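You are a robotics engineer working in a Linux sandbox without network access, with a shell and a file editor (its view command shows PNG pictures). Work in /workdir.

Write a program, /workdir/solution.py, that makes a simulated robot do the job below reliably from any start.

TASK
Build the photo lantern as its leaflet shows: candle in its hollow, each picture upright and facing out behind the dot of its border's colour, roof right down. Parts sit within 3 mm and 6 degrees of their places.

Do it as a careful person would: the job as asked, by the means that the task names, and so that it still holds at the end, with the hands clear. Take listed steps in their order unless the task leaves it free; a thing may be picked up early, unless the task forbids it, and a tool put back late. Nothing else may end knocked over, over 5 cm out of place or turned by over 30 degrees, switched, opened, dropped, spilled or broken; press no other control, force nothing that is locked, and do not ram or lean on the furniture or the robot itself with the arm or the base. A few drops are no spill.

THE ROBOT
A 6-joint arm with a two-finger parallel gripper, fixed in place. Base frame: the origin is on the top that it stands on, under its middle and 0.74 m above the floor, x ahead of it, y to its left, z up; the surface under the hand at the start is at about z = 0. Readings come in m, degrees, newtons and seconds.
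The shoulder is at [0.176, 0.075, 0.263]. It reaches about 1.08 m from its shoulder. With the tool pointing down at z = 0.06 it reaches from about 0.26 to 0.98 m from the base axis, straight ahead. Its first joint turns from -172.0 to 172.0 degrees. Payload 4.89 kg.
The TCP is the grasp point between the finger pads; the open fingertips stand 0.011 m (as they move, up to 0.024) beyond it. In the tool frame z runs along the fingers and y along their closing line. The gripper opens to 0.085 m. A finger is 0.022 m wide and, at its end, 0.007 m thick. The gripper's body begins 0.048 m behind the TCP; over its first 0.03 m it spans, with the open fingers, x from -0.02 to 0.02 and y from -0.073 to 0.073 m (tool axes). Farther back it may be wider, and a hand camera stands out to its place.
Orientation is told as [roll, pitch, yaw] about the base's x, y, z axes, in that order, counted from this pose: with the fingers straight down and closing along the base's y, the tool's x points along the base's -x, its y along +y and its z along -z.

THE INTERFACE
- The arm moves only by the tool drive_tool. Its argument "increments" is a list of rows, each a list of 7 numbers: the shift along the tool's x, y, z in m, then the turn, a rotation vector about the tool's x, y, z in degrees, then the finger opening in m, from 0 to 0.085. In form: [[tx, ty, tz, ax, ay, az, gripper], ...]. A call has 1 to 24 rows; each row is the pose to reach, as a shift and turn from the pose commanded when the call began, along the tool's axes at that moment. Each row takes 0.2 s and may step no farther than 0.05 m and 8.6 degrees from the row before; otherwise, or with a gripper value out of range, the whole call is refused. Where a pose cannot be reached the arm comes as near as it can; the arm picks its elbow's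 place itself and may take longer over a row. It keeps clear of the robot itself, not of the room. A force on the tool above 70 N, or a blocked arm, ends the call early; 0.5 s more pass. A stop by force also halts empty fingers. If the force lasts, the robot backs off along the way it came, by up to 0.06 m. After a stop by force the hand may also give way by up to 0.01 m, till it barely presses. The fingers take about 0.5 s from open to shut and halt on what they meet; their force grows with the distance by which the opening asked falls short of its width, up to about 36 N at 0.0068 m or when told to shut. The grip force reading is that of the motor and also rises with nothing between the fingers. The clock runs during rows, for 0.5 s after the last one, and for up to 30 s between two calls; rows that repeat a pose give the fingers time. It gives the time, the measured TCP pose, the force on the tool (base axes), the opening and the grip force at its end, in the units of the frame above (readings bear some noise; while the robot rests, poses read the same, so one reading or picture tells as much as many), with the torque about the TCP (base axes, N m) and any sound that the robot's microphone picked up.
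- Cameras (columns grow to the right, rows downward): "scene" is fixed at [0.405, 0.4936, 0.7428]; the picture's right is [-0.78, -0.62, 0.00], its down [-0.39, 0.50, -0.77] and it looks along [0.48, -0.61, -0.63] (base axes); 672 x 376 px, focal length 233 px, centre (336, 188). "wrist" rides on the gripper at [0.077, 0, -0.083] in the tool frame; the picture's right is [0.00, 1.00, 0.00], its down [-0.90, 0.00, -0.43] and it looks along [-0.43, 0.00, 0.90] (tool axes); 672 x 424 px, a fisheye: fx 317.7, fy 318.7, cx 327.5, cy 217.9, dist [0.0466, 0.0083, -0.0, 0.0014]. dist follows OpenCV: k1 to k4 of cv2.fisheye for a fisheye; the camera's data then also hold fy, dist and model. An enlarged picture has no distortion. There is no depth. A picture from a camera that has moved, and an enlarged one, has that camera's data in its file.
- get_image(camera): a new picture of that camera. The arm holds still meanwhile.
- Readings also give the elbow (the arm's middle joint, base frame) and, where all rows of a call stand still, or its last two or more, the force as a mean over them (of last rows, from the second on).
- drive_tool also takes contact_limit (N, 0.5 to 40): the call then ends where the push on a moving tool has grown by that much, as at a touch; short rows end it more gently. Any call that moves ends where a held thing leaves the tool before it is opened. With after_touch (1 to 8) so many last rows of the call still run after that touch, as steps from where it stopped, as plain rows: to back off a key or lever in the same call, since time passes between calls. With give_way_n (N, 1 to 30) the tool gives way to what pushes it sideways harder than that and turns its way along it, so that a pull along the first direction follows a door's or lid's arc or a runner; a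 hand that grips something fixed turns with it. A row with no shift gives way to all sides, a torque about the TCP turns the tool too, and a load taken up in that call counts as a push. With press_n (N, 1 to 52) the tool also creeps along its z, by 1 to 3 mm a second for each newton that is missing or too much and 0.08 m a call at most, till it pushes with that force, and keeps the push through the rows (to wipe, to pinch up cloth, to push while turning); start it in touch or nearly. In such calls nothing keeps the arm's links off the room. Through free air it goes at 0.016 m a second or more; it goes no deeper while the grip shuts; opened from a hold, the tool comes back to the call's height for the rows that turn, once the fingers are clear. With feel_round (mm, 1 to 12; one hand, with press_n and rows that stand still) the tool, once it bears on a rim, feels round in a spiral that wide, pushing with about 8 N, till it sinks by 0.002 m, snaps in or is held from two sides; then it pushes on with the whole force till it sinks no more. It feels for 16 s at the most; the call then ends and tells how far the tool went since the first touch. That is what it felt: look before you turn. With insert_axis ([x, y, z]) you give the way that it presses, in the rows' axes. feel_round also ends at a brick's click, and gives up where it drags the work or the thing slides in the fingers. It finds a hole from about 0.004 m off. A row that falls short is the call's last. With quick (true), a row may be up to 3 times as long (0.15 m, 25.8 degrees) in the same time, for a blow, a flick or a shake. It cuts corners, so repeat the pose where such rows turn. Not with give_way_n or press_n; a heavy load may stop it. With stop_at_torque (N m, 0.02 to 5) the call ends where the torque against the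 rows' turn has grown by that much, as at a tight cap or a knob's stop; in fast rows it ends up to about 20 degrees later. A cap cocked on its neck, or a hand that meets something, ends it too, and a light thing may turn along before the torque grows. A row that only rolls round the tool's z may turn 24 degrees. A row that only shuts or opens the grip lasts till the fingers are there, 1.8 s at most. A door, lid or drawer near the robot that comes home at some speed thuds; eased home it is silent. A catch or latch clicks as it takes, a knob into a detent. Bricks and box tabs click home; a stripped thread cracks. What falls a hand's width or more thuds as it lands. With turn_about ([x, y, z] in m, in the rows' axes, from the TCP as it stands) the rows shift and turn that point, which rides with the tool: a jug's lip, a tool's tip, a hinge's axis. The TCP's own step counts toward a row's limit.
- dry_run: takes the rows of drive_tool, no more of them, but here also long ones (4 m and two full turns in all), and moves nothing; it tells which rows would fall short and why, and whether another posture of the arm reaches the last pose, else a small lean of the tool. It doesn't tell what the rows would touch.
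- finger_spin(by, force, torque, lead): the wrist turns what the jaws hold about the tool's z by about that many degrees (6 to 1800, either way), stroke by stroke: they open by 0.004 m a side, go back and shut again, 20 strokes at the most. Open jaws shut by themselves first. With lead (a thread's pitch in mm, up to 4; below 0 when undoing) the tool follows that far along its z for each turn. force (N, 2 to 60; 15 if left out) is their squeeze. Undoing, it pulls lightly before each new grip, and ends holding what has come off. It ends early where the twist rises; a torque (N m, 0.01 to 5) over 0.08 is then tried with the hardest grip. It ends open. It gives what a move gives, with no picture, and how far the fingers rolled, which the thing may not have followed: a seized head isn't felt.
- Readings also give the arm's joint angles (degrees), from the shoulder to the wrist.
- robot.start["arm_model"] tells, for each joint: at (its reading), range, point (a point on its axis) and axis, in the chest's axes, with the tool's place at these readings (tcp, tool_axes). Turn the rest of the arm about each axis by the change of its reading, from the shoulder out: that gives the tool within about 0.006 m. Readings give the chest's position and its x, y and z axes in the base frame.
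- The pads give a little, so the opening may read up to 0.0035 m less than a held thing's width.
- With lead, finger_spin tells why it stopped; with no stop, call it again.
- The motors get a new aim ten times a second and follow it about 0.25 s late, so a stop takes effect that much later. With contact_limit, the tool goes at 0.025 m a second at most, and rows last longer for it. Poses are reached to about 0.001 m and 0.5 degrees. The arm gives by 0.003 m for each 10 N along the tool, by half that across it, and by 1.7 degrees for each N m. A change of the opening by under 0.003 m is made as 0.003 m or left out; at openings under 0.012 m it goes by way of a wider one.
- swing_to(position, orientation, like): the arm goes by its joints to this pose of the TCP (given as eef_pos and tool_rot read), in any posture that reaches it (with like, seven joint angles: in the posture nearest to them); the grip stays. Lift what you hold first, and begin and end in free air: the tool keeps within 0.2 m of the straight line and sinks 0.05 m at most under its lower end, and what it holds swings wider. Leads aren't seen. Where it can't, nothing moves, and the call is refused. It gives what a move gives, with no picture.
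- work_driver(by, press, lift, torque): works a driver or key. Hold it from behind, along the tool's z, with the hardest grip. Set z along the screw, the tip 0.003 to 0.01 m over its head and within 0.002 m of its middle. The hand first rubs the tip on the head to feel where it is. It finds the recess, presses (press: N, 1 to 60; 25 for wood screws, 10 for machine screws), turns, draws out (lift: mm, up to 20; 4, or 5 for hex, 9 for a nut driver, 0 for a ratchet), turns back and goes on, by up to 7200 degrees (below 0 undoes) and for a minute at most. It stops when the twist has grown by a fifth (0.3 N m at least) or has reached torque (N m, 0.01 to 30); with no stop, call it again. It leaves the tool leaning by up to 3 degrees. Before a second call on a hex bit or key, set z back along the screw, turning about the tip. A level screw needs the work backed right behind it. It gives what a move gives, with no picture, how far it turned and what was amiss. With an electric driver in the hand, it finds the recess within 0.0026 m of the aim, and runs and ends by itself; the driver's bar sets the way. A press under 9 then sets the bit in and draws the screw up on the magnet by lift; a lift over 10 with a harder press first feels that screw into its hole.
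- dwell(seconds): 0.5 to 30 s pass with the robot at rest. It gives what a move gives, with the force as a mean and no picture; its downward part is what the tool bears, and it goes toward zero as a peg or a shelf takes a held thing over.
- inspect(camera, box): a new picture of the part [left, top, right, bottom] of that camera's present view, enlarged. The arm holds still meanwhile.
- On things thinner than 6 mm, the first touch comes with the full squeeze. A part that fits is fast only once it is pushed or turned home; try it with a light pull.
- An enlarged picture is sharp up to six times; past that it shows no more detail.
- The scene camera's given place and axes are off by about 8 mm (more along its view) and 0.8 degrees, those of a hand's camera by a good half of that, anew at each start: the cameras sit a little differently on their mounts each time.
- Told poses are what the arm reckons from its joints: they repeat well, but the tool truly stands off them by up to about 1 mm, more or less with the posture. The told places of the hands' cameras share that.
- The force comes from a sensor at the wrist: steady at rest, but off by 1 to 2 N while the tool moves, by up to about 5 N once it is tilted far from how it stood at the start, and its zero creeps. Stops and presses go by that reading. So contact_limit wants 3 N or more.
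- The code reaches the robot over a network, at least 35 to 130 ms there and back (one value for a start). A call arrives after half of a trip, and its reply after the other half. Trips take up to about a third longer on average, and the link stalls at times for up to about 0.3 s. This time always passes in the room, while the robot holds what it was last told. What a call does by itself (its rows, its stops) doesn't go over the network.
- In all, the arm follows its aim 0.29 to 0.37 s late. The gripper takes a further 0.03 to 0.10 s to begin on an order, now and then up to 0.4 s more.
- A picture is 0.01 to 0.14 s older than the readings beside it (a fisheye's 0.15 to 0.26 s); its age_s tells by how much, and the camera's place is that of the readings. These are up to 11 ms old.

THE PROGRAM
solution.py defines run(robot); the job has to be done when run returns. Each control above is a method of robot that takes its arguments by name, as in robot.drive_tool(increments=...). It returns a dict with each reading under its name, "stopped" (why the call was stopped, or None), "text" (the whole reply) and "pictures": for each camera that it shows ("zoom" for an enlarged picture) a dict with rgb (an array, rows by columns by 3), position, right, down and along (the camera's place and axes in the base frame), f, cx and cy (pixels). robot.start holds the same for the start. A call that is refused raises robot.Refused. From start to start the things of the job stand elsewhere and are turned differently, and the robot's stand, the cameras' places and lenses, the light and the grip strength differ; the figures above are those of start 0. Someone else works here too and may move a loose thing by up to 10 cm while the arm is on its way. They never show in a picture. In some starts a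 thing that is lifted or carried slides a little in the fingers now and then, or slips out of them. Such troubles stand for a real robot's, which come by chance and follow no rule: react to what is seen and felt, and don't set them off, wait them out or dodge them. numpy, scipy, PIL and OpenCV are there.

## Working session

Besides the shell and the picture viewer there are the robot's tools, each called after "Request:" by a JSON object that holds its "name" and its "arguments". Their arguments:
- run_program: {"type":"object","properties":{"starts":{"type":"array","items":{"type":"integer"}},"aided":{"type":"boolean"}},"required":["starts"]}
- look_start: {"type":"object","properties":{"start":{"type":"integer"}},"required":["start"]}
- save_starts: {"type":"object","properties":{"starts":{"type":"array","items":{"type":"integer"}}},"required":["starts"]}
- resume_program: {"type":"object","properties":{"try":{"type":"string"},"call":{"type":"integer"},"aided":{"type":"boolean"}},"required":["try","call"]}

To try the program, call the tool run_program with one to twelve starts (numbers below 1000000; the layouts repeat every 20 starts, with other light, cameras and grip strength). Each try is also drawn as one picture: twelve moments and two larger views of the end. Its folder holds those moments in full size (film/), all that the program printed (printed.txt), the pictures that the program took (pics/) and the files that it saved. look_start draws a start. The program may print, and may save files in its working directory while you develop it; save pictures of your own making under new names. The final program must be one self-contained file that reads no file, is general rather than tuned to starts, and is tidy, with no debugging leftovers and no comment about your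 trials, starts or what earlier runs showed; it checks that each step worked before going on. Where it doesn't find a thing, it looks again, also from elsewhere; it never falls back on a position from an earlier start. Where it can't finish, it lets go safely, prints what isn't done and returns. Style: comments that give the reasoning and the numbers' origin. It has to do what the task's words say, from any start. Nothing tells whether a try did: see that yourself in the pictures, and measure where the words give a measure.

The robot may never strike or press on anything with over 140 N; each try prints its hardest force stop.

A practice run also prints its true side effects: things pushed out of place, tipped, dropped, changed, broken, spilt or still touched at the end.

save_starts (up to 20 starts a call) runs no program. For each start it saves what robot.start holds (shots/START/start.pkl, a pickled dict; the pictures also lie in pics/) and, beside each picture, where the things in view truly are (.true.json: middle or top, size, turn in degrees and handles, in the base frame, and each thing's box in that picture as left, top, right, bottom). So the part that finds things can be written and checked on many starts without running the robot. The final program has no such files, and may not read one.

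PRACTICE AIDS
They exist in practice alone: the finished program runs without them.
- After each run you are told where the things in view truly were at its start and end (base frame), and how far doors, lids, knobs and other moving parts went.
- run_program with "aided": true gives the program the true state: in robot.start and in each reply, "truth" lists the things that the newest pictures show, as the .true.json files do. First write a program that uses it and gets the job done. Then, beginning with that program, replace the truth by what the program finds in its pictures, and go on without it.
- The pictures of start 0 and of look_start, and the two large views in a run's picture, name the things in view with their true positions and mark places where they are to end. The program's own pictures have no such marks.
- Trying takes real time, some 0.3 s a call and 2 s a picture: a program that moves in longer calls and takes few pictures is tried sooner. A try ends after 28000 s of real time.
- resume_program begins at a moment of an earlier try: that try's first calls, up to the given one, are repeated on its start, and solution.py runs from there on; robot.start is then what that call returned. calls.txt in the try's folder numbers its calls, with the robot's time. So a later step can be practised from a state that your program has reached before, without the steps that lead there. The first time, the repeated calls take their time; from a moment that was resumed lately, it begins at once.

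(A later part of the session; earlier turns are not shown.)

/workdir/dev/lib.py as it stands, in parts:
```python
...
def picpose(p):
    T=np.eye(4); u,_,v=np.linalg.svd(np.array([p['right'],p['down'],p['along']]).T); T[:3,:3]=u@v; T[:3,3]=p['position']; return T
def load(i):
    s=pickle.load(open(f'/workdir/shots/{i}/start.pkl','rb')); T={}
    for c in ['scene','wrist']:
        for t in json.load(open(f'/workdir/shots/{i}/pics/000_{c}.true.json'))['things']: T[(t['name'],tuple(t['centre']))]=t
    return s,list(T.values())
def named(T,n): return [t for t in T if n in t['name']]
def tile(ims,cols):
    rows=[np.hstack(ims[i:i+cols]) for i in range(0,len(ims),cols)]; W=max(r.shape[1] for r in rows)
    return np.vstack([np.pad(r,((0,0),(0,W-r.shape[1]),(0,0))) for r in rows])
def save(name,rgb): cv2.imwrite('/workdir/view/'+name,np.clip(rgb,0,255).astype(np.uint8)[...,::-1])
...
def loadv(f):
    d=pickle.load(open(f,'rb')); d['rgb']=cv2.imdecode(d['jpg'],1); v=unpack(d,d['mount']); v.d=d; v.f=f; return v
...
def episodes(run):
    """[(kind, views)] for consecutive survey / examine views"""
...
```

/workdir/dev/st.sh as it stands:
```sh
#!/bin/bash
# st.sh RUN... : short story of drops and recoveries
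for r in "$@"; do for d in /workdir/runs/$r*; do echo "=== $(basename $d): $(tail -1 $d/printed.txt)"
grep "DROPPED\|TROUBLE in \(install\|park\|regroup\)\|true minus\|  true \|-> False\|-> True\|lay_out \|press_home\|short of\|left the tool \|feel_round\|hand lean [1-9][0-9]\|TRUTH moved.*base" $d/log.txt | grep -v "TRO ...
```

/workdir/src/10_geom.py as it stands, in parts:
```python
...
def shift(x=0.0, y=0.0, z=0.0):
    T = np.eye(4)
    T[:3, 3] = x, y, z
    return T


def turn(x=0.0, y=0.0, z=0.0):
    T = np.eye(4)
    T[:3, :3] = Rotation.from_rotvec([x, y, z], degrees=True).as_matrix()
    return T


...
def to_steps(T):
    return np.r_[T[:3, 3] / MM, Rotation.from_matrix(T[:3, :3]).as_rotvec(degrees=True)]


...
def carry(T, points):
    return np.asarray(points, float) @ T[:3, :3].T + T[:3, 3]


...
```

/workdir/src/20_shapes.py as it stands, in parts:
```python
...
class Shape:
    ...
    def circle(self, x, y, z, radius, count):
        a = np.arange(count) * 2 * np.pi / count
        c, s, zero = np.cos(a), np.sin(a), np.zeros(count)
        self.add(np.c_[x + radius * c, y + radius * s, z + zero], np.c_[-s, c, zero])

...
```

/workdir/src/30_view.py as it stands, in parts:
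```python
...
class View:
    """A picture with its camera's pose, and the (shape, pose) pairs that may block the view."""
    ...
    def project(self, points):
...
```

View /workdir/view/a.png

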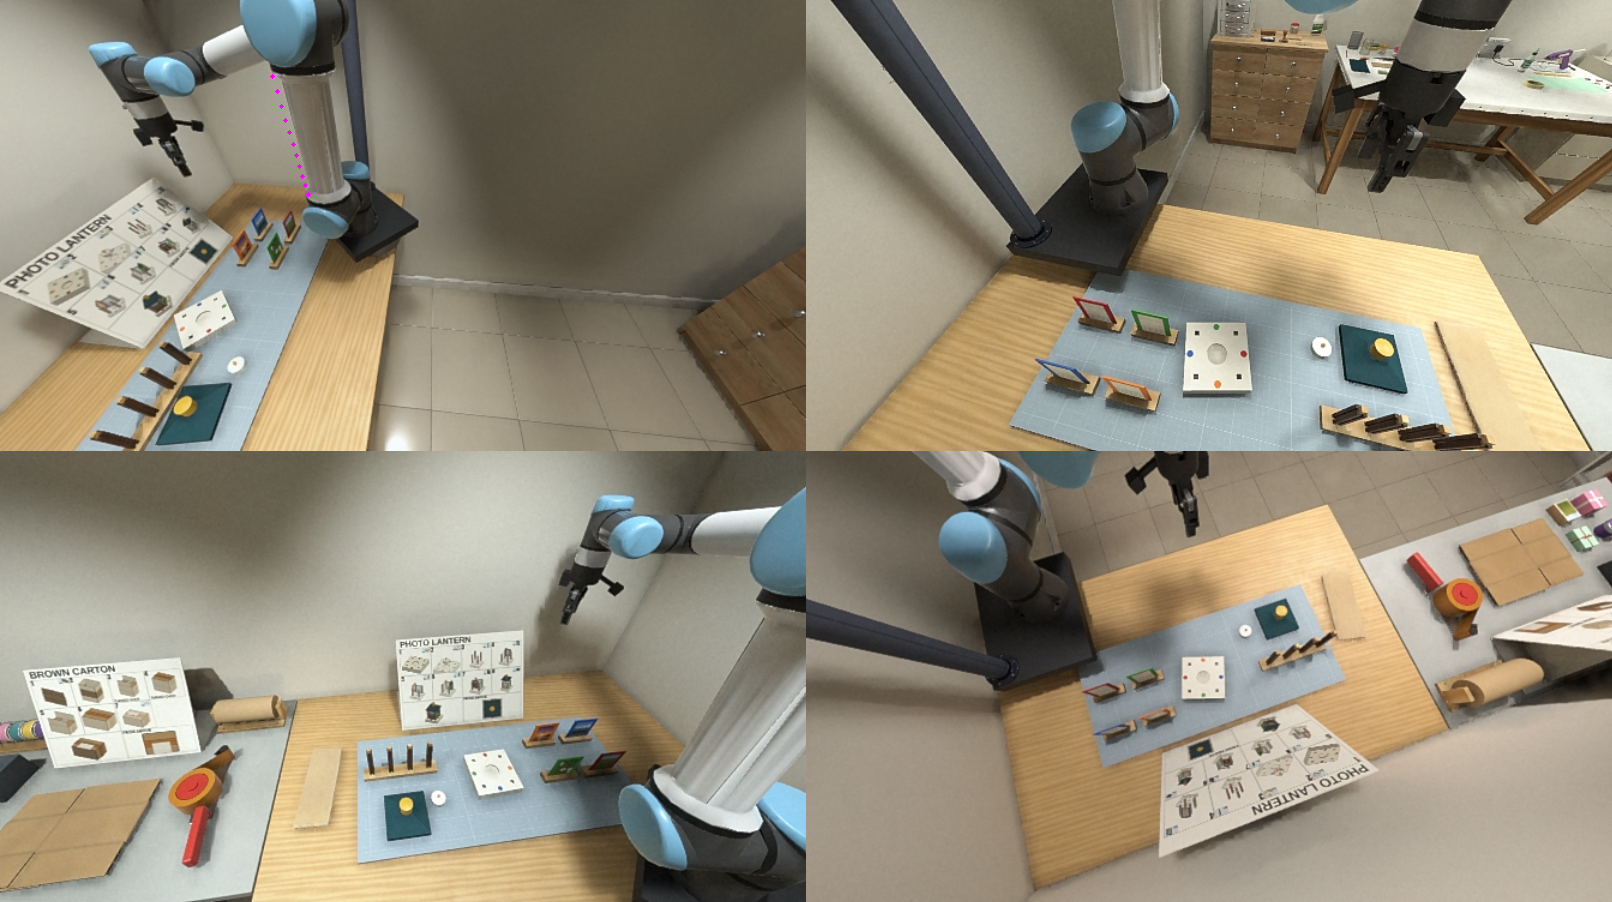

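```bash
cd /workdir; cat > /tmp/a.py <<'P'
exec(open('dev/lib.py').read())
ims=[]
for i in (3,0,1,7):
    s,T=load(i); p=s['pictures']['scene']; v=View(p,picpose(p)); k=1.2; im=cv2.resize(p['rgb'],None,fx=k,fy=k)
    m=named(T,'board')[0]; print(i,m)
    b=named(T,'poppy')[0]
    M=shift(*m['centre'][:2])@turn(z=m['yaw'])
    if carry(np.linalg.inv(M),b['centre'])[0]<0: M=M@turn(z=180)
    for x in (-.7,-.6,.5,.6,.7):
        for y in np.arange(-.4,.41,.05):
            u=v.project(carry(M,[x,y,0]))*k; cv2.circle(im,tuple(np.int32(u)),2,(255,0,255) if abs(x)==.6 else (0,0,255),-1)
    ims.append(im)
save('a.png',tile(ims,2))
P
python3 /tmp/a.py; dev/st.sh 036
```

```text
3 {'name': 'photo lantern project board', 'centre': [0.479, 0.007, 0.013], 'size': [0.76, 0.34, 0.025], 'yaw': -135.0, 'tilt': 0, 'foot_top_z': [0.0, 0.025], 'box': [262, -115, 646, 366]}
=== 036_start3: Not done: red pane, roof
 99.0 ## DROPPED candle at [574.54 -2.2 79.11]
 130.1 ## DROPPED post 1 at [547.14 -30.53 264.94]
 181.9 -> True ('centre', ([546.19, -30.79, 96.24]), 'lean 0.2'
 181.9 true minus belief [-0.19 -0.21 -0.24] yaw -178.0 tilt 0
 240.8 ## DROPPED post 2 at [672.3 136.8 300. ]
 291.3 -> False None
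 291.3 true [([0.749, 0.213, 0.073], 0), ([0.711, 0.175, 0.073], 0), ([0.673, 0.137, 0.073], 0), ([0.536, -0.043, 0.085], 0)]
 303.4 -> False None
 303.4 true [([0.749, 0.213, 0.073], 0), ([0.711, 0.175, 0.073], 0), ([0.673, 0.137, 0.073], 0), ([0.536, -0.043, 0.085], 0)]
 308.1 !! the arm didn't get there (stopped in row 6: the force on the tool passed its limit at 130 N (the readings are from after
 359.4 -> True ('centre', ([673.02, 136.83, 69.79]), 'lean 0.9'
 359.4 true minus belief [-0.02 0.17 3.21] yaw -138.0 tilt 0
 421.4 ## DROPPED post 3 at [612.8 39.85 157.67]
 472.5 -> True ('centre', ([689.8 , 58.89, 15.76]), 'lean 90.0'
 472.5 true minus belief [0.2 0.11 0.24] yaw -53.0 tilt 90
 472.5 lay_out post 3 
 472.5 -> hand lean 38')
 521.2 -> True ('centre', ([394.98, 62.37, 16.26]), 'lean 89.8'
 521.2 true minus belief [ 0.02 0.63 -0.26] yaw 143.0 tilt 90
 521.2 -> hand lean 38')
 593.8 ## DROPPED post 4 at [533. 37.15 149.88]
 637.0 ## DROPPED blue pane at [ 363.13 -227.05 299.67]
 689.1 -> False None
 689.1 true [([0.367, -0.236, 0.074], 10)]
 698.3 -> True ('centre', ([ 367.2 , -235.81, 73.81]), 'lean 9.9'
 698.3 true minus belief [-0.2 -0.19 0.19] yaw -114.0 tilt 10
 698.3 -> hand lean 10')
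 742.7 !! the orange pane isn't where it was at [ 482.4 -260.1 299.6]
 792.4 -> True ('centre', ([ 410.42, -186.38, 58.45]), 'lean 3.7'
 792.4 true minus belief [ 0.58 0.38 -0.45] yaw -135.0 tilt 4
 814.9 ## DROPPED orange pane at [ 414.5 -188.8 300. ]
 870.7 -> True ('centre', ([ 445.66, -220.83, 17.28]), 'lean 102.3'
 870.7 true minus belief [ 0.34 -0.17 0.72] yaw -135.0 tilt 103
 870.7 lay_out orange pane 
 870.7 -> hand lean 52')
 870.7 -> hand lean 12')
 919.6 -> True ('centre', ([395.32, 62.64, 9.95]), 'lean 90.3'
 919.6 true minus belief [0.68 0.36 0.05] yaw -30.0 tilt 90
 919.6 -> hand lean 52')
 993.6 ## DROPPED green pane at [450.96 -43.99 299.79]
1049.4 -> True ('centre', ([490.72, -93.34, 10.4 ]), 'lean 89.9'
1049.4 true minus belief [ 0.28 0.34 -0.4 ] yaw -132.0 tilt 90
1049.4 lay_out green pane 
1049.4 -> hand lean 52')
1049.4 -> hand lean 30')
1099.3 -> True ('centre', ([396.4 , 62.69, 9.91]), 'lean 90.4'
1099.3 true minus belief [-0.4 0.31 0.09] yaw -29.0 tilt 90
1099.3 -> hand lean 52')
1144.7 -> hand lean 24')
1166.2 ## DROPPED red pane at [ 240. -182.1 266.56]
1221.6 -> True ('centre', ([ 200.95, -146.38, 18.22]), 'lean 99.5'
1221.6 true minus belief [ 0.05 -0.62 0.78] yaw -135.0 tilt 100
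1221.6 lay_out red pane 
1221.6 -> hand lean 52')
1221.6 !! the red pane can't be got at at [ 227.1 -181.6 240. ]
1318.1 -> True ('centre', ([ 200.73, -146.29, 17.44]), 'lean 99.3'
1318.1 true minus belief [ 0.27 -0.71 1.56] yaw -135.0 tilt 100
1318.1 lay_out red pane 
1318.1 -> hand lean 52')
1318.1 !! the red pane can't be got at at [ 227.4 -182.6 240.5]
1411.1 -> True ('centre', ([ 201.19, -146.57, 19.23]), 'lean 99.6'
1411.1 true minus belief [-0.19 -0.43 -0.23] yaw -135.0 tilt 100
1411.1 lay_out red pane 
1411.1 -> hand lean 52')
1411.1 !! the red pane can't be got at at [ 227.2 -181. 240.4]
1507.3 -> True ('centre', ([ 201.13, -146.24, 18.89]), 'lean 99.3'
1507.3 true minus belief [-0.13 -0.76 0.11] yaw -135.0 tilt 100
1507.3 lay_out red pane 
1507.3 -> hand lean 52')
1507.3 !! the red pane can't be got at at [ 227.7 -182.3 240.3]
=== 036_start5: ValueError: matmul: Input operand 0 does not have enough dimensions (has 0, gufunc core with signature (n?,k),(k,m?)->(n?,m?) requires 1)
 99.4 ## DROPPED candle at [ 390.06 -319.45 225.62]
 127.2 ## DROPPED post 1 at [ 613.6 -377.4 300. ]
 178.9 -> True ('centre', ([ 602.79, -378.89, 73.47]), 'lean 10.5'
 178.9 true minus belief [ 1.21 -0.11 0.53] yaw -180.0 tilt 11
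 178.9 -> hand lean 11')
 238.1 ## DROPPED post 2 at [ 664.21 -370.76 300.65]
 286.9 -> True ('centre', ([ 741.03, -413.42, 23.7 ]), 'lean 81.1'
 286.9 true minus belief [0.97 0.42 1.3 ] yaw -90.0 tilt 99
 286.9 lay_out post 2 
 286.9 -> hand lean 38')
 348.0 -> True ('centre', ([ 535.87, -230.2 , 16.85]), 'lean 89.9'
 348.0 true minus belief [ 1.13 0.2 -0.85] yaw 155.0 tilt 90
 348.0 -> hand lean 38')
 366.3 !! the post 2 isn't in the fingers at [ 554.5 -261. 37.1]
 420.8 -> True ('centre', ([ 500.84, -293.76, 16.08]), 'lean 90.1'
 420.8 true minus belief [ 1.16 0.76 -0.08] yaw 159.0 tilt 90
 420.8 -> hand lean 52')
 500.0 ## DROPPED post 3 at [ 422.45 -339.87 230.1 ]
 551.2 -> True ('centre', ([ 423.61, -341.31, 94.88]), 'lean 0.6'
 551.2 true minus belief [ 1.39 -0.69 1.12] yaw 102.0 tilt 0
 591.3 !! the post 4 isn't where it was at [ 719.8 -266.8 299.9]
 639.1 -> True ('centre', ([ 731.93, -378.21, 72.14]), 'lean 11.8'
 639.1 true minus belief [1.07 0.21 0.86] yaw 180.0 tilt 11
 639.1 -> hand lean 12')
 666.4 ## DROPPED post 4 at [ 411.51 -286.49 265.23]
 718.4 -> True ('centre', ([ 489.37, -259.52, 15.67]), 'lean 89.6'
 718.4 true minus belief [1.63 0.52 0.33] yaw 140.0 tilt 90
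 718.4 -> hand lean 45')
 742.1 REAL SLIP row 6: the held thing left the tool []
 798.5 -> True ('centre', ([ 490.28, -257.29, 16.31]), 'lean 89.8'
 798.5 true minus belief [ 1.72 0.29 -0.31] yaw -30.0 tilt 90
 798.5 -> hand lean 45')
 873.8 ## DROPPED blue pane at [ 230.47 -380.33 300.11]
 925.5 -> True ('centre', ([ 213.09, -409.82, 66.68]), 'lean 33.3'
 925.5 true minus belief [ 0.91 -0.18 0.32] yaw -147.0 tilt 33
 925.5 -> hand lean 33')
 975.5 !! the orange pane isn't where it was at [ 252. -524. 300.3]
1026.2 -> True ('centre', ([ 254.11, -420.04, 59.77]), 'lean 4.1'
1026.2 true minus belief [ 1.89 0.04 -1.77] yaw 180.0 tilt 4
1053.5 ## DROPPED orange pane at [ 289.36 -407.31 300.46]
1105.0 -> True ('centre', ([ 322.1 , -424. , 21.94]), 'lean 100.2'
1105.0 true minus belief [ 1.9 -1. 0.06] yaw -118.0 tilt 100
1105.0 -> hand lean 48')
1127.7 REAL SLIP row 5: the held thing left the tool []
1186.5 -> True ('centre', ([ 332.07, -433.66, 20.34]), 'lean 101.8'
1186.5 true minus belief [ 1.93 -0.34 -0.34] yaw -119.0 tilt 102
1186.5 -> hand lean 50')
1217.6 !! the base isn't where it was at [ 399.7 -363.2 299.7]
1276.0 ## DROPPED green pane at [ 382.42 -280.19 252.6 ]
1343.6 !! TROUBLE in regroup the base is nowhere to be seen at [ 435.4 -382.6 379.9]Traceback (most recent call last):
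  File "/tmp/a.py", line 5, in <module>
    m=named(T,'board')[0]; print(i,m)
      ~~~~~~~~~~~~~~~~^^^
IndexError: list index out of range
```

```bash
cd /workdir; cat > /tmp/a.py <<'P'
exec(open('dev/lib.py').read())
ims=[]
for i in range(20):
    s,T=load(i); p=s['pictures']['scene']; v=View(p,picpose(p)); k=1.2; im=cv2.resize(p['rgb'],None,fx=k,fy=k)
    if not named(T,'board') or not named(T,'poppy'): continue
    m=named(T,'board')[0]; 
    b=named(T,'poppy')[0]
    M=shift(*m['centre'][:2])@turn(z=m['yaw'])
    if carry(np.linalg.inv(M),b['centre'])[0]<0: M=M@turn(z=180)
    print(i,m['centre'],m['yaw'],'robot in mat',carry(np.linalg.inv(M),[0,0,0]),'hand',carry(np.linalg.inv(M),s['eef_pos']))
    for x in (-.7,-.6,.5,.6,.7):
        for y in np.arange(-.4,.41,.05):
            u=v.project(carry(M,[x,y,0]))*k; cv2.circle(im,tuple(np.int32(u)),2,(255,0,255) if abs(x)==.6 else (0,0,255),-1)
    ims.append(im)
save('a.png',tile(ims[:4],2))
P
python3 /tmp/a.py; grep -n "" runs/036_start5/log.txt | awk '($2>340 && $2<368) || ($2>718&&$2<743) || ($2>1104&&$2<1128) || ($2>1186&&$2<1219)' | grep -v "fit_all\|listcomp" | cut -c1-230
```

```text
1 [0.444, -0.334, 0.013] -180.0 robot in mat [ 0.44 -0.33  0.  ] hand [-0.05 -0.29  0.28]
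3 [0.479, 0.007, 0.013] -135.0 robot in mat [ 0.34 -0.33  0.  ] hand [0.25 0.19 0.33]
4 [0.479, 0.007, 0.013] -135.0 robot in mat [ 0.34 -0.33  0.  ] hand [0.07 0.11 0.36]
5 [0.44, -0.333, 0.013] 180.0 robot in mat [ 0.44 -0.33  0.  ] hand [-0.15 -0.25  0.34]
6 [0.466, -0.324, 0.013] -179.0 robot in mat [ 0.46 -0.33  0.  ] hand [ 0.01 -0.02  0.3 ]
7 [0.465, -0.326, 0.013] -179.0 robot in mat [ 0.46 -0.33  0.  ] hand [ 0.09 -0.06  0.34]
8 [0.444, -0.334, 0.013] -180.0 robot in mat [ 0.44 -0.33  0.  ] hand [-0.15 -0.1   0.28]
9 [0.444, -0.028, 0.013] -135.0 robot in mat [ 0.29 -0.33  0.  ] hand [-0.1  -0.03  0.35]
11 [0.458, -0.014, 0.013] -135.0 robot in mat [ 0.31 -0.33  0.  ] hand [-0.11 -0.15  0.31]
12 [0.452, -0.328, 0.013] -179.0 robot in mat [ 0.45 -0.34  0.  ] hand [ 0.07 -0.04  0.26]
13 [0.453, -0.324, 0.013] -179.0 robot in mat [ 0.45 -0.33  0.  ] hand [0.16 0.05 0.33]
14 [0.321, -0.007, 0.005] 106.0 robot in mat [-0.1  -0.31  0.  ] hand [0.23 0.01 0.36]
16 [0.449, -0.33, 0.013] -180.0 robot in mat [ 0.45 -0.33  0.  ] hand [-0.14 -0.08  0.34]
17 [0.449, -0.324, 0.013] -180.0 robot in mat [ 0.45 -0.32  0.  ] hand [-0.08 -0.1   0.33]
19 [0.444, -0.028, 0.013] -135.0 robot in mat [ 0.29 -0.33  0.  ] hand [0.11 0.18 0.32]
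406: 348.0     -> True ('centre', array([ 535.87, -230.2 ,   16.85]), 'lean 89.9', 'z', array([-0.5 ,  0.87,  0.  ]), 'y', array([-0.,  0., -1.]))
407: 348.0        true minus belief [ 1.13  0.2  -0.85] yaw 155.0 tilt 90
408: 348.0 choose post 2 
409: 348.0     -> (array([  0.  ,  20.02,  85.98,  96.18,  96.18, -46.91]), 'rel', 0, 'cost', 5.5, 'hand lean 38')
410: 348.0 take post 2 
411: 358.0     match 059 locate_near POST [ 0.24  0.89 -0.18  0.01 -0.11  0.22] share 0.95 n 102
412: 364.9       drive line {'contact_limit': 6} left [-0.49  0.21  0.23  0.13  0.23 -0.06] F [-1.2, -1.3, 1.5] w 0.024  []
413: 366.3   !! TROUBLE in take the post 2 isn't in the fingers at [ 554.5 -261.    37.1]
414: 366.3   !! TROUBLE in pick the post 2 isn't in the fingers at [ 554.5 -261.    37.1]
415: 366.3   !! TROUBLE in install the post 2 isn't in the fingers at [ 554.5 -261.    37.1]
416: 366.3 regroup (call 393)
921: 718.4     -> True ('centre', array([ 489.37, -259.52,   15.67]), 'lean 89.6', 'z', array([-0.59, -0.81,  0.01]), 'y', array([-0.  , -0.01, -1.  ]))
922: 718.4        true minus belief [1.63 0.52 0.33] yaw 140.0 tilt 90
923: 718.4     -> None ('centre', array([ 489.37, -259.52,   15.67]), 'lean 89.6', 'z', array([-0.59, -0.81,  0.01]), 'y', array([-0.  , -0.01, -1.  ]))
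924: 718.4        true minus belief [1.63 0.52 0.33] yaw 140.0 tilt 90
925: 718.4 choose post 4 
926: 718.4     -> (array([  0.  ,  19.1 ,  89.05, 100.84, 100.84, -41.77]), 'rel', 0, 'cost', 5.5, 'hand lean 45')
927: 718.4 take post 4 
928: 732.0     match 127 locate_near POST [ 1.35 -0.41  0.39 -0.01  0.38  0.18] share 0.97 n 93
929: 735.8       drive line {'contact_limit': 6} left [ 0.33  0.22 -0.6   0.18 -0.16  0.33] F [-0.5, 0.5, 0.8] w 0.024  []
930: 742.1       drive line {} left [-0.07  0.2  -0.07 -0.    0.   -0.  ] F [-0.1, 0.7, 0.4] w 0.0 stopped in row 6: the held thing left the tool []
931: 742.1   !! TROUBLE in take the arm didn't get there (stopped in row 6: the held thing left the tool; the commanded pose is now the measured one) at [ 513.6 -227.4   59.7]
932: 742.1   !! TROUBLE in pick the arm didn't get there (stopped in row 6: the held thing left the tool; the commanded pose is now the measured one) at [ 513.6 -227.4   59.7]
933: 742.1   !! TROUBLE in install the arm didn't get there (stopped in row 6: the held thing left the tool; the commanded pose is now the measured one) at [ 513.6 -227.4   59.7]
934: 742.1 regroup (call 716)
```

View /workdir/view/a.png

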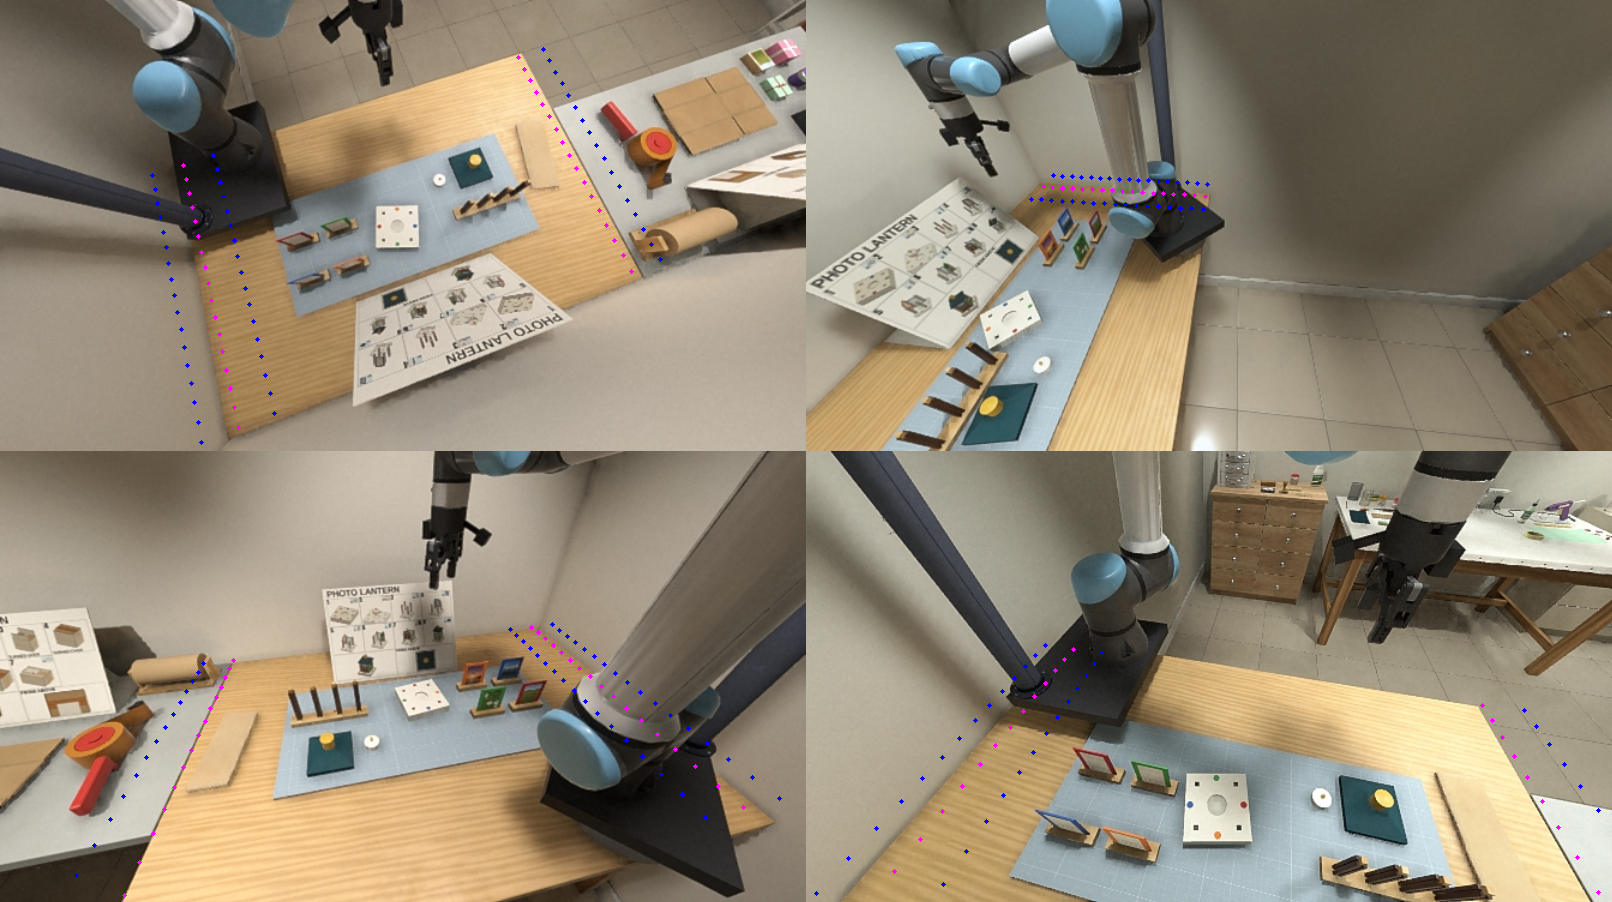

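```bash
cd /workdir; grep -n "" runs/036_start5/log.txt | awk -F'[: ]+' '($2>1104&&$2<1128) || ($2>1186&&$2<1345)' | grep -v "fit_all\|listcomp" | cut -c1-200; python3 -c "
exec(open('dev/lib.py').read())
s,T=load(14); print([ (t['name'],t['centre'],t['size']) for t in T if 'board' in t['name'] or 'base' in t['name']])"
```

```text
1220:1105.0     match 192 right_way_up PANE [ 0.09 -0.17 -0.67 -0.25 -0.02 -0.19] share 0.77 n 92
1221:1105.0     -> True ('centre', array([ 322.1 , -424.  ,   21.94]), 'lean 100.2', 'z', array([ 0.86, -0.48, -0.18]), 'y', array([0.2 , 0.  , 0.98]))
1222:1105.0        true minus belief [ 1.9  -1.    0.06] yaw -118.0 tilt 100
1223:1105.0     -> None ('centre', array([ 322.1 , -424.  ,   21.94]), 'lean 100.2', 'z', array([ 0.86, -0.48, -0.18]), 'y', array([0.2 , 0.  , 0.98]))
1224:1105.0        true minus belief [ 1.9  -1.    0.06] yaw -118.0 tilt 100
1225:1105.0 choose orange pane 
1226:1105.0     -> (array([  0.  ,  16.69,  88.64,  96.18,  96.18, -46.91]), 'rel', 0.04500000000000001, 'cost', 9.999999999999998, 'hand lean 48')
1227:1105.0 take orange pane 
1228:1112.8     match 193 locate_near PANE [ 2.16  0.42  0.05  0.04 -0.01  0.17] share 0.78 n 92
1229:1119.5       drive line {'contact_limit': 6} left [-0.02 -1.04  0.63 -0.16 -0.14  0.14] F [-0.7, -1.0, 2.3] w 0.0825  []
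1230:1126.0     grip [59.88  0.   67.69] w 0.072 lean 48.4 j7 -18.3
1231:1126.0 place orange pane 
1232:1127.7       drive line {} left [ 71.44  -9.28 -66.01   0.05   0.28  -0.18] F [-0.8, -0.6, 1.3] w 0.0 stopped in row 5: the held thing left the tool []
1233:1127.7   !! TROUBLE in place the arm didn't get there (stopped in row 5: the held thing left the tool; the commanded pose is now the measured one) at [ 362.  -441.8  202.3]
1234:1127.7   !! TROUBLE in install the arm didn't get there (stopped in row 5: the held thing left the tool; the commanded pose is now the measured one) at [ 362.  -441.8  202.3]
1235:1127.7 regroup (call 1055)
1260:1186.5     match 206 right_way_up PANE [-0.26 -0.21 -0.61 -0.43  0.01  0.  ] share 0.81 n 84
1261:1186.5     -> True ('centre', array([ 332.07, -433.66,   20.34]), 'lean 101.8', 'z', array([ 0.85, -0.48, -0.21]), 'y', array([ 0.18, -0.1 ,  0.98]))
1262:1186.5        true minus belief [ 1.93 -0.34 -0.34] yaw -119.0 tilt 102
1263:1186.5     -> None ('centre', array([ 332.07, -433.66,   20.34]), 'lean 101.8', 'z', array([ 0.85, -0.48, -0.21]), 'y', array([ 0.18, -0.1 ,  0.98]))
1264:1186.5        true minus belief [ 1.93 -0.34 -0.34] yaw -119.0 tilt 102
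1265:1186.5 choose orange pane 
1266:1186.5     -> (array([  0.  ,  16.69,  78.64,  96.18,  96.18, -46.91]), 'rel', 0.05500000000000001, 'cost', 8.0, 'hand lean 50')
1267:1186.5 take orange pane 
1268:1194.5     match 207 locate_near PANE [1.09 0.79 0.07 0.03 0.18 0.19] share 0.78 n 92
1269:1201.4       drive line {'contact_limit': 6} left [ 0.61 -0.6   0.34  0.21  0.01 -0.15] F [-1.3, -1.0, 1.8] w 0.0819  []
1270:1208.5     grip [50.83 -0.   61.3 ] w 0.072 lean 49.9 j7 -21.0
1271:1208.5 place orange pane 
1272:1217.6        TRUTH held orange pane: centre in tool [12.18 -0.68 30.72] minus belief [ 0.02 -0.68 -0.49] tilt 52 (belief 52.2) dyaw -0.2
1273:1217.6     match 208 look_at_held PANE [ 0.52  0.4   0.65 -0.21  0.26 -0.09] share 0.80 n 87
1274:1217.6        TRUTH held orange pane: centre in tool [12.18 -0.68 30.72] minus belief [ 0.78 -0.97 -0.4 ] tilt 52 (belief 52.5) dyaw -0.3
1275:1217.6     match 209 locate_base BASE [0. 0. 0. 0. 0. 0.] share 0.00 n 0
1276:1217.6   !! TROUBLE in place the base isn't where it was at [ 399.7 -363.2  299.7]
1277:1217.6   !! TROUBLE in install the base isn't where it was at [ 399.7 -363.2  299.7]
1278:1217.6 regroup (call 1133)
1279:1217.6 find_base 
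1280:1223.7        TRUTH held orange pane: centre in tool [ 9.97  0.45 32.02] minus belief [-1.42  0.16  0.9 ] tilt 48 (belief 52.5) dyaw 0.1
1281:1223.7     match 210 confirms BASE [-0.64  0.8   0.14  0.27 -0.01 -0.07] share 0.96 n 119
1282:1223.7 install orange pane (call 1137)
1283:1223.7 place orange pane 
1284:1229.7        TRUTH held orange pane: centre in tool [10.13 -0.06 31.75] minus belief [-1.27 -0.35  0.63] tilt 49 (belief 52.7) dyaw -0.2
1285:1229.7     match 211 look_at_held PANE [ 0.03  0.01 -0.12  0.07 -4.01 -0.13] share 0.77 n 88
1286:1229.7        TRUTH held orange pane: centre in tool [10.13 -0.06 31.75] minus belief [-0.06 -0.4  -0.91] tilt 49 (belief 48.7) dyaw -0.1
1287:1229.7     match 212 locate_base BASE [ 0.42 -0.    0.01  0.    0.   -0.05] share 0.88 n 24
1288:1233.6        TRUTH held orange pane: centre in tool [10.6  -0.75 32.54] minus belief [ 0.42 -1.09 -0.12] tilt 0 (belief 0.3) dyaw -0.3
1289:1233.6     match 213 look_at_held PANE [-0.11  0.01 -0.05  0.02 -0.09  0.02] share 0.81 n 88
1290:1233.6        TRUTH held orange pane: centre in tool [ 9.86 -0.75 31.88] minus belief [-0.4  -1.1  -0.76] tilt 0 (belief 0.3) dyaw -0.3
1291:1233.6     match 214 locate_base BASE [-0.26 -0.87 -0.16  0.   -0.01 -0.03] share 0.95 n 40
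1292:1233.6     fit 214 locate_posts POST [ 0.03 -0.26 -0.05 -0.34 -0.26  1.64] share 0.93 n 135
1293:1233.6     fit 214 locate_posts POST [-0.06 -0.04 -0.06 -0.37 -0.2   0.1 ] share 0.93 n 133
1294:1236.7 lower orange pane 
1295:1236.7     aim error [ -0.33   0.07 115.08   0.06   0.12  -0.1 ]
1296:1239.8       drive line {'contact_limit': 5} left [ 0.23 -0.06  0.6   0.    0.1  -0.  ] F [-1.6, -2.4, 1.6] w 0.072  []
1297:1242.1       drive line {'contact_limit': 5} left [-0.04 -0.2  -0.09 -0.   -0.1   0.  ] F [-1.5, -2.1, 1.6] w 0.072  []
1298:1242.1     height 54.9 [-0.07  0.32 54.88  0.06  0.12 -0.1 ]
1299:1242.1 let_go 
1300:1245.3 check orange pane 
1301:1250.3     match 215 locate_base BASE [-0.13 -0.23  0.42  0.   -0.02  0.05] share 0.93 n 94
1302:1250.3     fit 215 measure PANE [-0.36 -0.62 -0.31 -0.17 -0.11  0.1 ] share 1.00 n 73
1303:1250.3     match 215 measure PANE [-0.21  0.72 -0.45  1.2  -0.21  0.11] share 0.69 n 75
1304:1250.3     fit 215 locate_posts POST [-0.08  0.11 -0.05 -0.38  0.05  0.39] share 0.82 n 116
1305:1250.3     fit 215 locate_posts POST [-0.18 -0.14 -0.09 -0.04  0.27 -1.16] share 0.83 n 116
1306:1250.3     fit 215 locate_posts POST [ 0.02 -0.06  0.03  0.04  0.21 -0.15] share 0.96 n 115
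1307:1250.3     fit 215 locate_posts POST [ 0.01  0.01 -0.01 -0.39  0.03 -0.25] share 0.85 n 163
1308:1250.3 install green pane (call 1160)
1309:1250.3 pick green pane 
1310:1250.3 choose green pane 
1311:1250.3     -> (array([  0.,   0.,  98.,   0., 180.,   0.]), 'rel', 0, 'cost', 0, 'hand lean 0')
1312:1254.7     match 216 locate_standing PANE [-0.41 -1.97  0.41  2.    0.09 -0.02] share 0.86 n 102
1313:1254.7     fit 216 locate_standing PANE [-0.01  0.08  0.04  0.05  0.02 -0.02] share 0.87 n 102
1314:1254.7 choose green pane 
1315:1254.7     -> (array([  0.,   0.,  98.,   0., 180.,   0.]), 'rel', 0, 'cost', 0, 'hand lean 2')
1316:1254.7 take green pane 
1317:1258.3     match 217 locate_near PANE [ 0.97 -0.16  0.15  0.17 -0.06 -0.06] share 0.61 n 102
1318:1263.0       drive line {'contact_limit': 6} left [-0.13  0.2   0.07 -0.22  0.16 -0.1 ] F [0.2, -0.6, 0.3] w 0.0279  []
1319:1266.3     grip [-0.03  0.   98.28] w 0.0024 lean 2.5 j7 -79.2
1320:1266.3 place green pane 
1321:1269.9        TRUTH held green pane: centre in tool [-0.65  0.08 49.6 ] minus belief [-0.57  0.08  0.32] tilt 0 (belief 0.1) dyaw -0.5
1322:1269.9     fit 218 look_at_held PANE [-0.12  0.16  0.25 -0.11  0.11  0.02] share 0.64 n 50
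1323:1269.9        TRUTH held green pane: centre in tool [-0.65  0.08 49.6 ] minus belief [-0.63 -0.01  0.07] tilt 0 (belief 0.0) dyaw -0.5
1324:1269.9     match 219 locate_base BASE [-0.06  0.74 -0.22  0.01 -0.   -0.  ] share 0.95 n 108
1325:1271.4        TRUTH held green pane: centre in tool [-0.5   0.54 49.4 ] minus belief [-0.48  0.46 -0.13] tilt 0 (belief 0.2) dyaw -0.5
1326:1271.4     fit 220 look_at_held PANE [-0.05  0.05  0.08 -0.04 -0.02  0.01] share 0.65 n 49
1327:1271.4        TRUTH held green pane: centre in tool [-0.5   0.54 49.4 ] minus belief [-0.51  0.43 -0.06] tilt 0 (belief 0.2) dyaw -0.5
1328:1271.4     match 221 locate_base BASE [ 0.06 -0.41 -0.19  0.01 -0.    0.01] share 0.98 n 99
1329:1271.4     fit 221 locate_posts POST [ 0.05 -0.04  0.    0.13  0.16 -0.25] share 0.70 n 80
1330:1271.4     fit 221 locate_posts POST [-0.02  0.02 -0.01  0.11  0.14  0.15] share 0.91 n 120
1331:1276.0   ## DROPPED green pane at [ 382.42 -280.19  252.6 ]
1332:1276.0   !! TROUBLE in place the arm didn't get there (the held thing left the tool) at [ 381.9 -280.3  248.5]
1333:1276.0   !! TROUBLE in install the arm didn't get there (the held thing left the tool) at [ 381.9 -280.3  248.5]
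1334:1276.0 regroup (call 1188)
1335:1278.7 find_base 
1336:1281.5     match 222 confirms BASE [ 0.05  0.68  0.26  0.2  -0.03  0.06] share 0.68 n 101
1337:1343.6   !! TROUBLE in find_base the base is nowhere to be seen at [ 435.4 -382.6  379.9]
1338:1343.6   !! TROUBLE in regroup the base is nowhere to be seen at [ 435.4 -382.6  379.9]
1339:1343.6 regroup (call 1249)
1340:1343.6 find_base 
[('plaster lantern base', [0.318, -0.501, 0.022], [0.124, 0.124, 0.026]), ('cardboard base', [0.321, -0.007, 0.005], [0.106, 0.238, 0.01])]
```

```bash
cd /workdir; sed -n 386,398p runs/036_start5/calls.txt; cat > solution.py <<'P'
import numpy as np
def run(robot):
    def show(r):
        print(r['clock'],r['eef_pos'],r['tool_rot'],'F',r['force'],'w',r['grip_width'],r['grasp_force'],r.get('stopped'))
    show(robot.start)
    r=robot.inspect(camera='wrist',box=[200,180,460,424]); print([(t['name'],t['centre'],t['yaw'],t['tilt']) for t in r['truth'] if 'post' in t['name']])
    r=robot.drive_tool(increments=[[0,0,0,0,0,0,0]]*3); show(r); print(r['text'])
    r=robot.inspect(camera='wrist',box=[200,180,460,424]); print([(t['name'],t['centre'],t['yaw'],t['tilt']) for t in r['truth'] if 'post' in t['name']])
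    r=robot.dwell(seconds=1); show(r)
P
```

```text
386 358.0 s drive_tool
387 358.0 s inspect
388 359.2 s drive_tool
389 360.3 s drive_tool
390 361.4 s drive_tool
391 362.4 s drive_tool
392 364.9 s drive_tool
393 366.3 s drive_tool
394 367.8 s drive_tool
395 370.1 s drive_tool
396 370.1 s dry_run
397 372.0 s drive_tool
398 373.8 s drive_tool
```

Request:
{"name": "resume_program", "arguments": {"try": "036_start5", "call": 392, "aided": true}}

```text
start 5: the program ran to its end; ended at 368 s after 4 calls; force stops 0; side effects: none; picture: runs/037_start5/film.png
truly, at the start (base frame, m): plaster lantern base middle [0.391, -0.32, 0.022], turned 102.0 degrees; battery candle middle [0.597, -0.258, 0.027], turned -43.0 degrees; grooved post middle [0.776, -0.378, 0.073], turned 180.0 degrees; grooved post middle [0.722, -0.378, 0.073], turned 180.0 degrees; grooved post middle [0.668, -0.378, 0.073], turned 180.0 degrees; grooved post middle [0.614, -0.378, 0.073], turned 180.0 degrees; lake pane middle [0.135, -0.416, 0.058], turned 180.0 degrees; sunset pane middle [0.255, -0.416, 0.058], turned 180.0 degrees; daisy pane middle [0.255, -0.301, 0.058], turned 180.0 degrees; poppy pane middle [0.135, -0.301, 0.058], turned 180.0 degrees; lantern roof middle [0.695, -0.253, 0.043], turned 180.0 degrees; photo lantern project board middle [0.44, -0.333, 0.013], turned 180.0 degrees
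truly, at the end (base frame, m): plaster lantern base middle [0.391, -0.32, 0.022], turned 102.0 degrees; battery candle middle [0.391, -0.32, 0.047], turned -90.0 degrees; grooved post middle [0.502, -0.293, 0.016], turned 159.0 degrees; grooved post middle [0.668, -0.378, 0.073], turned 180.0 degrees; grooved post middle [0.344, -0.289, 0.085], turned -167.0 degrees; lake pane middle [0.135, -0.419, 0.058], turned 180.0 degrees; sunset pane middle [0.255, -0.419, 0.058], turned 180.0 degrees; daisy pane middle [0.255, -0.304, 0.058], turned 180.0 degrees; poppy pane middle [0.135, -0.304, 0.058], turned 180.0 degrees; lantern roof middle [0.695, -0.253, 0.043], turned 180.0 degrees; photo lantern project board middle [0.44, -0.333, 0.013], turned 180.0 degrees; cardboard base middle [0.906, -0.252, 0.005], turned 7.0 degrees
364.9 [0.5544, -0.2611, 0.037] [0.1, 37.8, -59.8] F [-1.2, -1.3, 1.5] w 0.024 0.3 None
[('grooved post', [0.502, -0.293, 0.016], 159.0, 90), ('grooved post', [0.733, -0.378, 0.073], 180.0, 11), ('grooved post', [0.668, -0.378, 0.073], 180.0, 0), ('grooved post', [0.344, -0.289, 0.085], -167.0, 0)]
366.4 [0.5544, -0.2611, 0.037] [0.1, 37.8, -59.8] F [-1.3, -1.2, 1.2] w 0.0 20.8 None
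clock: 366.4
eef_pos: [0.5544, -0.2611, 0.037]
tool_rot: [0.1, 37.8, -59.8]
force: [-1.3, -1.2, 1.2]
mean force: [-1.27, -1.16, 1.5]
wrist_torque: [0.07, -0.17, -0.13]
grip_width: 0.0
grasp_force: 20.8
joint angles: [-45.6, 46.6, 0.0, 86.2, 95.9, 81.3, 11.3]
elbow: [0.2809, -0.2157, 0.555]
joints allow a turn about the tool's z of: [160.0, -180.0]
chest position: [-0.0, 0.0001, 0.2631]
chest axes: [[1.0, 0.0, 0.0], [0.0, 1.0, 0.0], [0.0, 0.0, 1.0]]
[('grooved post', [0.502, -0.293, 0.016], 159.0, 90), ('grooved post', [0.733, -0.378, 0.073], 180.0, 11), ('grooved post', [0.668, -0.378, 0.073], 180.0, 0), ('grooved post', [0.344, -0.289, 0.085], -167.0, 0)]
368.1 [0.5544, -0.2611, 0.037] [0.1, 37.8, -59.8] F [-1.1, -1.2, 1.9] w 0.0 21.4 None
```

```bash
cd /workdir; cat dev/s6.py; sed -n 236,326p runs/036_start3/log.txt | tail -14 | cut -c1-170;  grep -n "689.1" runs/036_start3/log.txt | tail -12 | cut -c1-170; cat > /tmp/a.py <<'P'
exec(open('dev/lib.py').read())
ims=[cv2.resize(cv2.imread('runs/036_start3/v%03d.jpg'%k)[...,::-1],(400,400)) for k in (53,54,55,56)]
for k,fs in episodes('036_start3'):
    v=loadv(fs[0]); print(k,[f[-7:-4] for f in fs],None if v.d['guess'] is None else to_steps(v.d['guess']).round())
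save('a.png',tile(ims,4))
P
python3 /tmp/a.py
```

```text
exec(open('dev/lib.py').read())
for run in sys.argv[1:]:
  guess=None
  for k,fs in episodes(run):
    vs=[loadv(f) for f in fs]; b=fake(vs[0]); p=[p for p in b.parts if p.built is None][0]
    if k=='survey':
        Ld=list(itertools.islice(b.leads(p,against_mat(vs,b.base[:3,3])),2)); guess=Ld[0][1]
        print(run,fs[0][-8:],p.name,['%.2f'%s for s,_ in Ld],near_truth(vs[0],p,guess)); continue
    g=vs[0].d.get('guess',guess); guess=None
    if g is None or norm(vs[0].project(carry(g,[0,0,p.middle]))-vs[0].size/2)>150: continue
    t=time.time(); T,share=b.fit_all(p,g,vs)
    print('     examine',fs[0][-8:],'share %.2f'%share,sum(b.has_paint(p,v,T) for v in vs),near_truth(vs[0],p,T),'%.0fs'%(time.time()-t))
 291.3     fit 053 fit_all POST [-0.78  0.62 -0.77  0.28  0.39  0.84] share 0.30 n 162
 291.3     fit 054 fit_all POST [-1.79  1.88  1.71  0.53  0.47  0.75] share 0.80 n 160
 291.3     fit 055 fit_all POST [ 0.18  0.59 -0.15  0.27 -0.11  0.11] share 0.33 n 160
 291.3     fit 056 fit_all POST [ 0.01  0.6   0.32  0.21 -0.25  1.83] share 0.23 n 51
 291.3     match 053 fit_all POST [-1.14 -0.25 -3.06 -0.56  0.95 -0.72] share 0.31 n 133
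 291.3     match 054 fit_all POST [-1.85  1.86  5.5  -0.65 -0.69  0.05] share 0.95 n 138
 291.3     match 055 fit_all POST [-1.02 -0.68 -3.    0.22 -0.2  -0.04] share 0.36 n 133
 291.3     match 056 fit_all POST [ 2.09 -3.33  2.37 -0.25  0.01  0.74] share 0.33 n 48
 291.3     match 053 fit_all POST [-1.63  0.68 -1.52 -0.01  0.64 -0.91] share 0.32 n 133
 291.3     match 054 fit_all POST [-2.17  2.24  4.81 -0.03  0.01  0.03] share 0.93 n 137
 291.3     match 055 fit_all POST [-1.16  0.82 -0.2   0.39  0.09 -0.23] share 0.38 n 133
 291.3     match 056 fit_all POST [ 1.11 -1.27 -1.3   0.55  0.55 -0.15] share 0.35 n 48
 291.3     -> False None
 291.3        true [([0.749, 0.213, 0.073], 0), ([0.711, 0.175, 0.073], 0), ([0.673, 0.137, 0.073], 0), ([0.536, -0.043, 0.085], 0)]
864: 689.1     match 128 fit_all PANE [ 1.27 -3.63  3.54 -0.73 -0.34  0.25] share 0.25 n 130
865: 689.1     match 129 fit_all PANE [ 1.05 -2.07  2.78 -0.48  0.94  0.63] share 0.40 n 114
866: 689.1     match 130 fit_all PANE [ 0.92  0.09  3.35 -0.12 -1.1  -0.3 ] share 0.21 n 71
867: 689.1     match 131 fit_all PANE [ 1.39  2.35  3.52 -0.3   1.03 -0.77] share 0.18 n 110
868: 689.1     match 128 fit_all PANE [-0.95  0.74 -0.78  0.7  -0.07 -1.66] share 0.24 n 132
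869: 689.1     match 129 fit_all PANE [ 0.06 -0.13 -0.23  0.4   0.43  0.43] share 0.40 n 115
870: 689.1     match 130 fit_all PANE [ 1.11 -0.59  0.01  0.34 -0.31  0.59] share 0.19 n 68
871: 689.1     match 131 fit_all PANE [ 0.09  0.58  0.03 -0.75 -0.85  1.2 ] share 0.18 n 116
872: 689.1     -> False None
873: 689.1        true [([0.367, -0.236, 0.074], 10)]
874: 689.1 examine blue pane 
survey ['029', '030', '031', '032'] None
examine ['033', '034', '035', '036'] [548. -32.  23.   0.   0.   0.]
survey ['049', '050', '051', '052'] [548. -32.  23.   0.   0.   0.]
examine ['053', '054', '055', '056'] [672. 136.  23.   0.   0.   0.]
examine ['057', '058'] [ 113. -179.   16.   32.    7.   23.]
survey ['063', '064', '065', '066'] [ 143. -453.   16.   30.   62.  116.]
examine ['067', '068', '069', '070'] [672. 136.  23.   0.   0.   0.]
survey ['087', '088', '089', '090'] [672. 136.  23.   0.   0.   0.]
examine ['091', '092', '093', '094'] [729.  94.  16.  84. -37. -37.]
examine ['096', '097', '098', '099'] [345.  63.  16. -69.  69. -69.]
survey ['124', '125', '126', '127'] [345.  63.  16. -69.  69. -69.]
examine ['128', '129', '130', '131'] [ 269. -279.   11.   67.   42.   54.]
examine ['132', '133', '134', '135'] [ 360. -244.    9.    0.    0.   70.]
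survey ['147', '148', '149', '150'] [ 360. -244.    9.    0.    0.   70.]
examine ['151', '152', '153', '154'] [ 408. -192.    9.    0.    0.   40.]
survey ['160', '161', '162', '163'] [ 408. -192.    9.    0.    0.   40.]
examine ['164', '165', '166', '167'] [ 481. -254.   11.   35.  -87. -111.]
examine ['170', '171', '172', '173'] [371.  21.  10.  30. 110. 110.]
survey ['187', '188', '189', '190'] [371.  21.  10.  30. 110. 110.]
examine ['191', '192', '193', '194'] [451. -63.  10.  84.  37.  37.]
examine ['197', '198', '199', '200'] [371.  21.  10.  30. 110. 110.]
survey ['214', '215', '216', '217'] [371.  21.  10.  30. 110. 110.]
examine ['218', '219', '220'] [ 164. -112.   10.   71.   32.   41.]
survey ['226', '227', '228', '229'] [ 164. -112.   10.   71.   32.   41.]
examine ['230', '231', '232'] [ 160. -114.   10.   86.   31.   31.]
survey ['238', '239', '240', '241'] [ 160. -114.   10.   86.   31.   31.]
examine ['242', '243', '244'] [ 166. -110.   10.   87.   25.   25.]
survey ['250', '251', '252', '253'] [ 166. -110.   10.   87.   25.   25.]
examine ['254', '255', '256'] [ 168. -112.   10.   71.   32.   41.]
```

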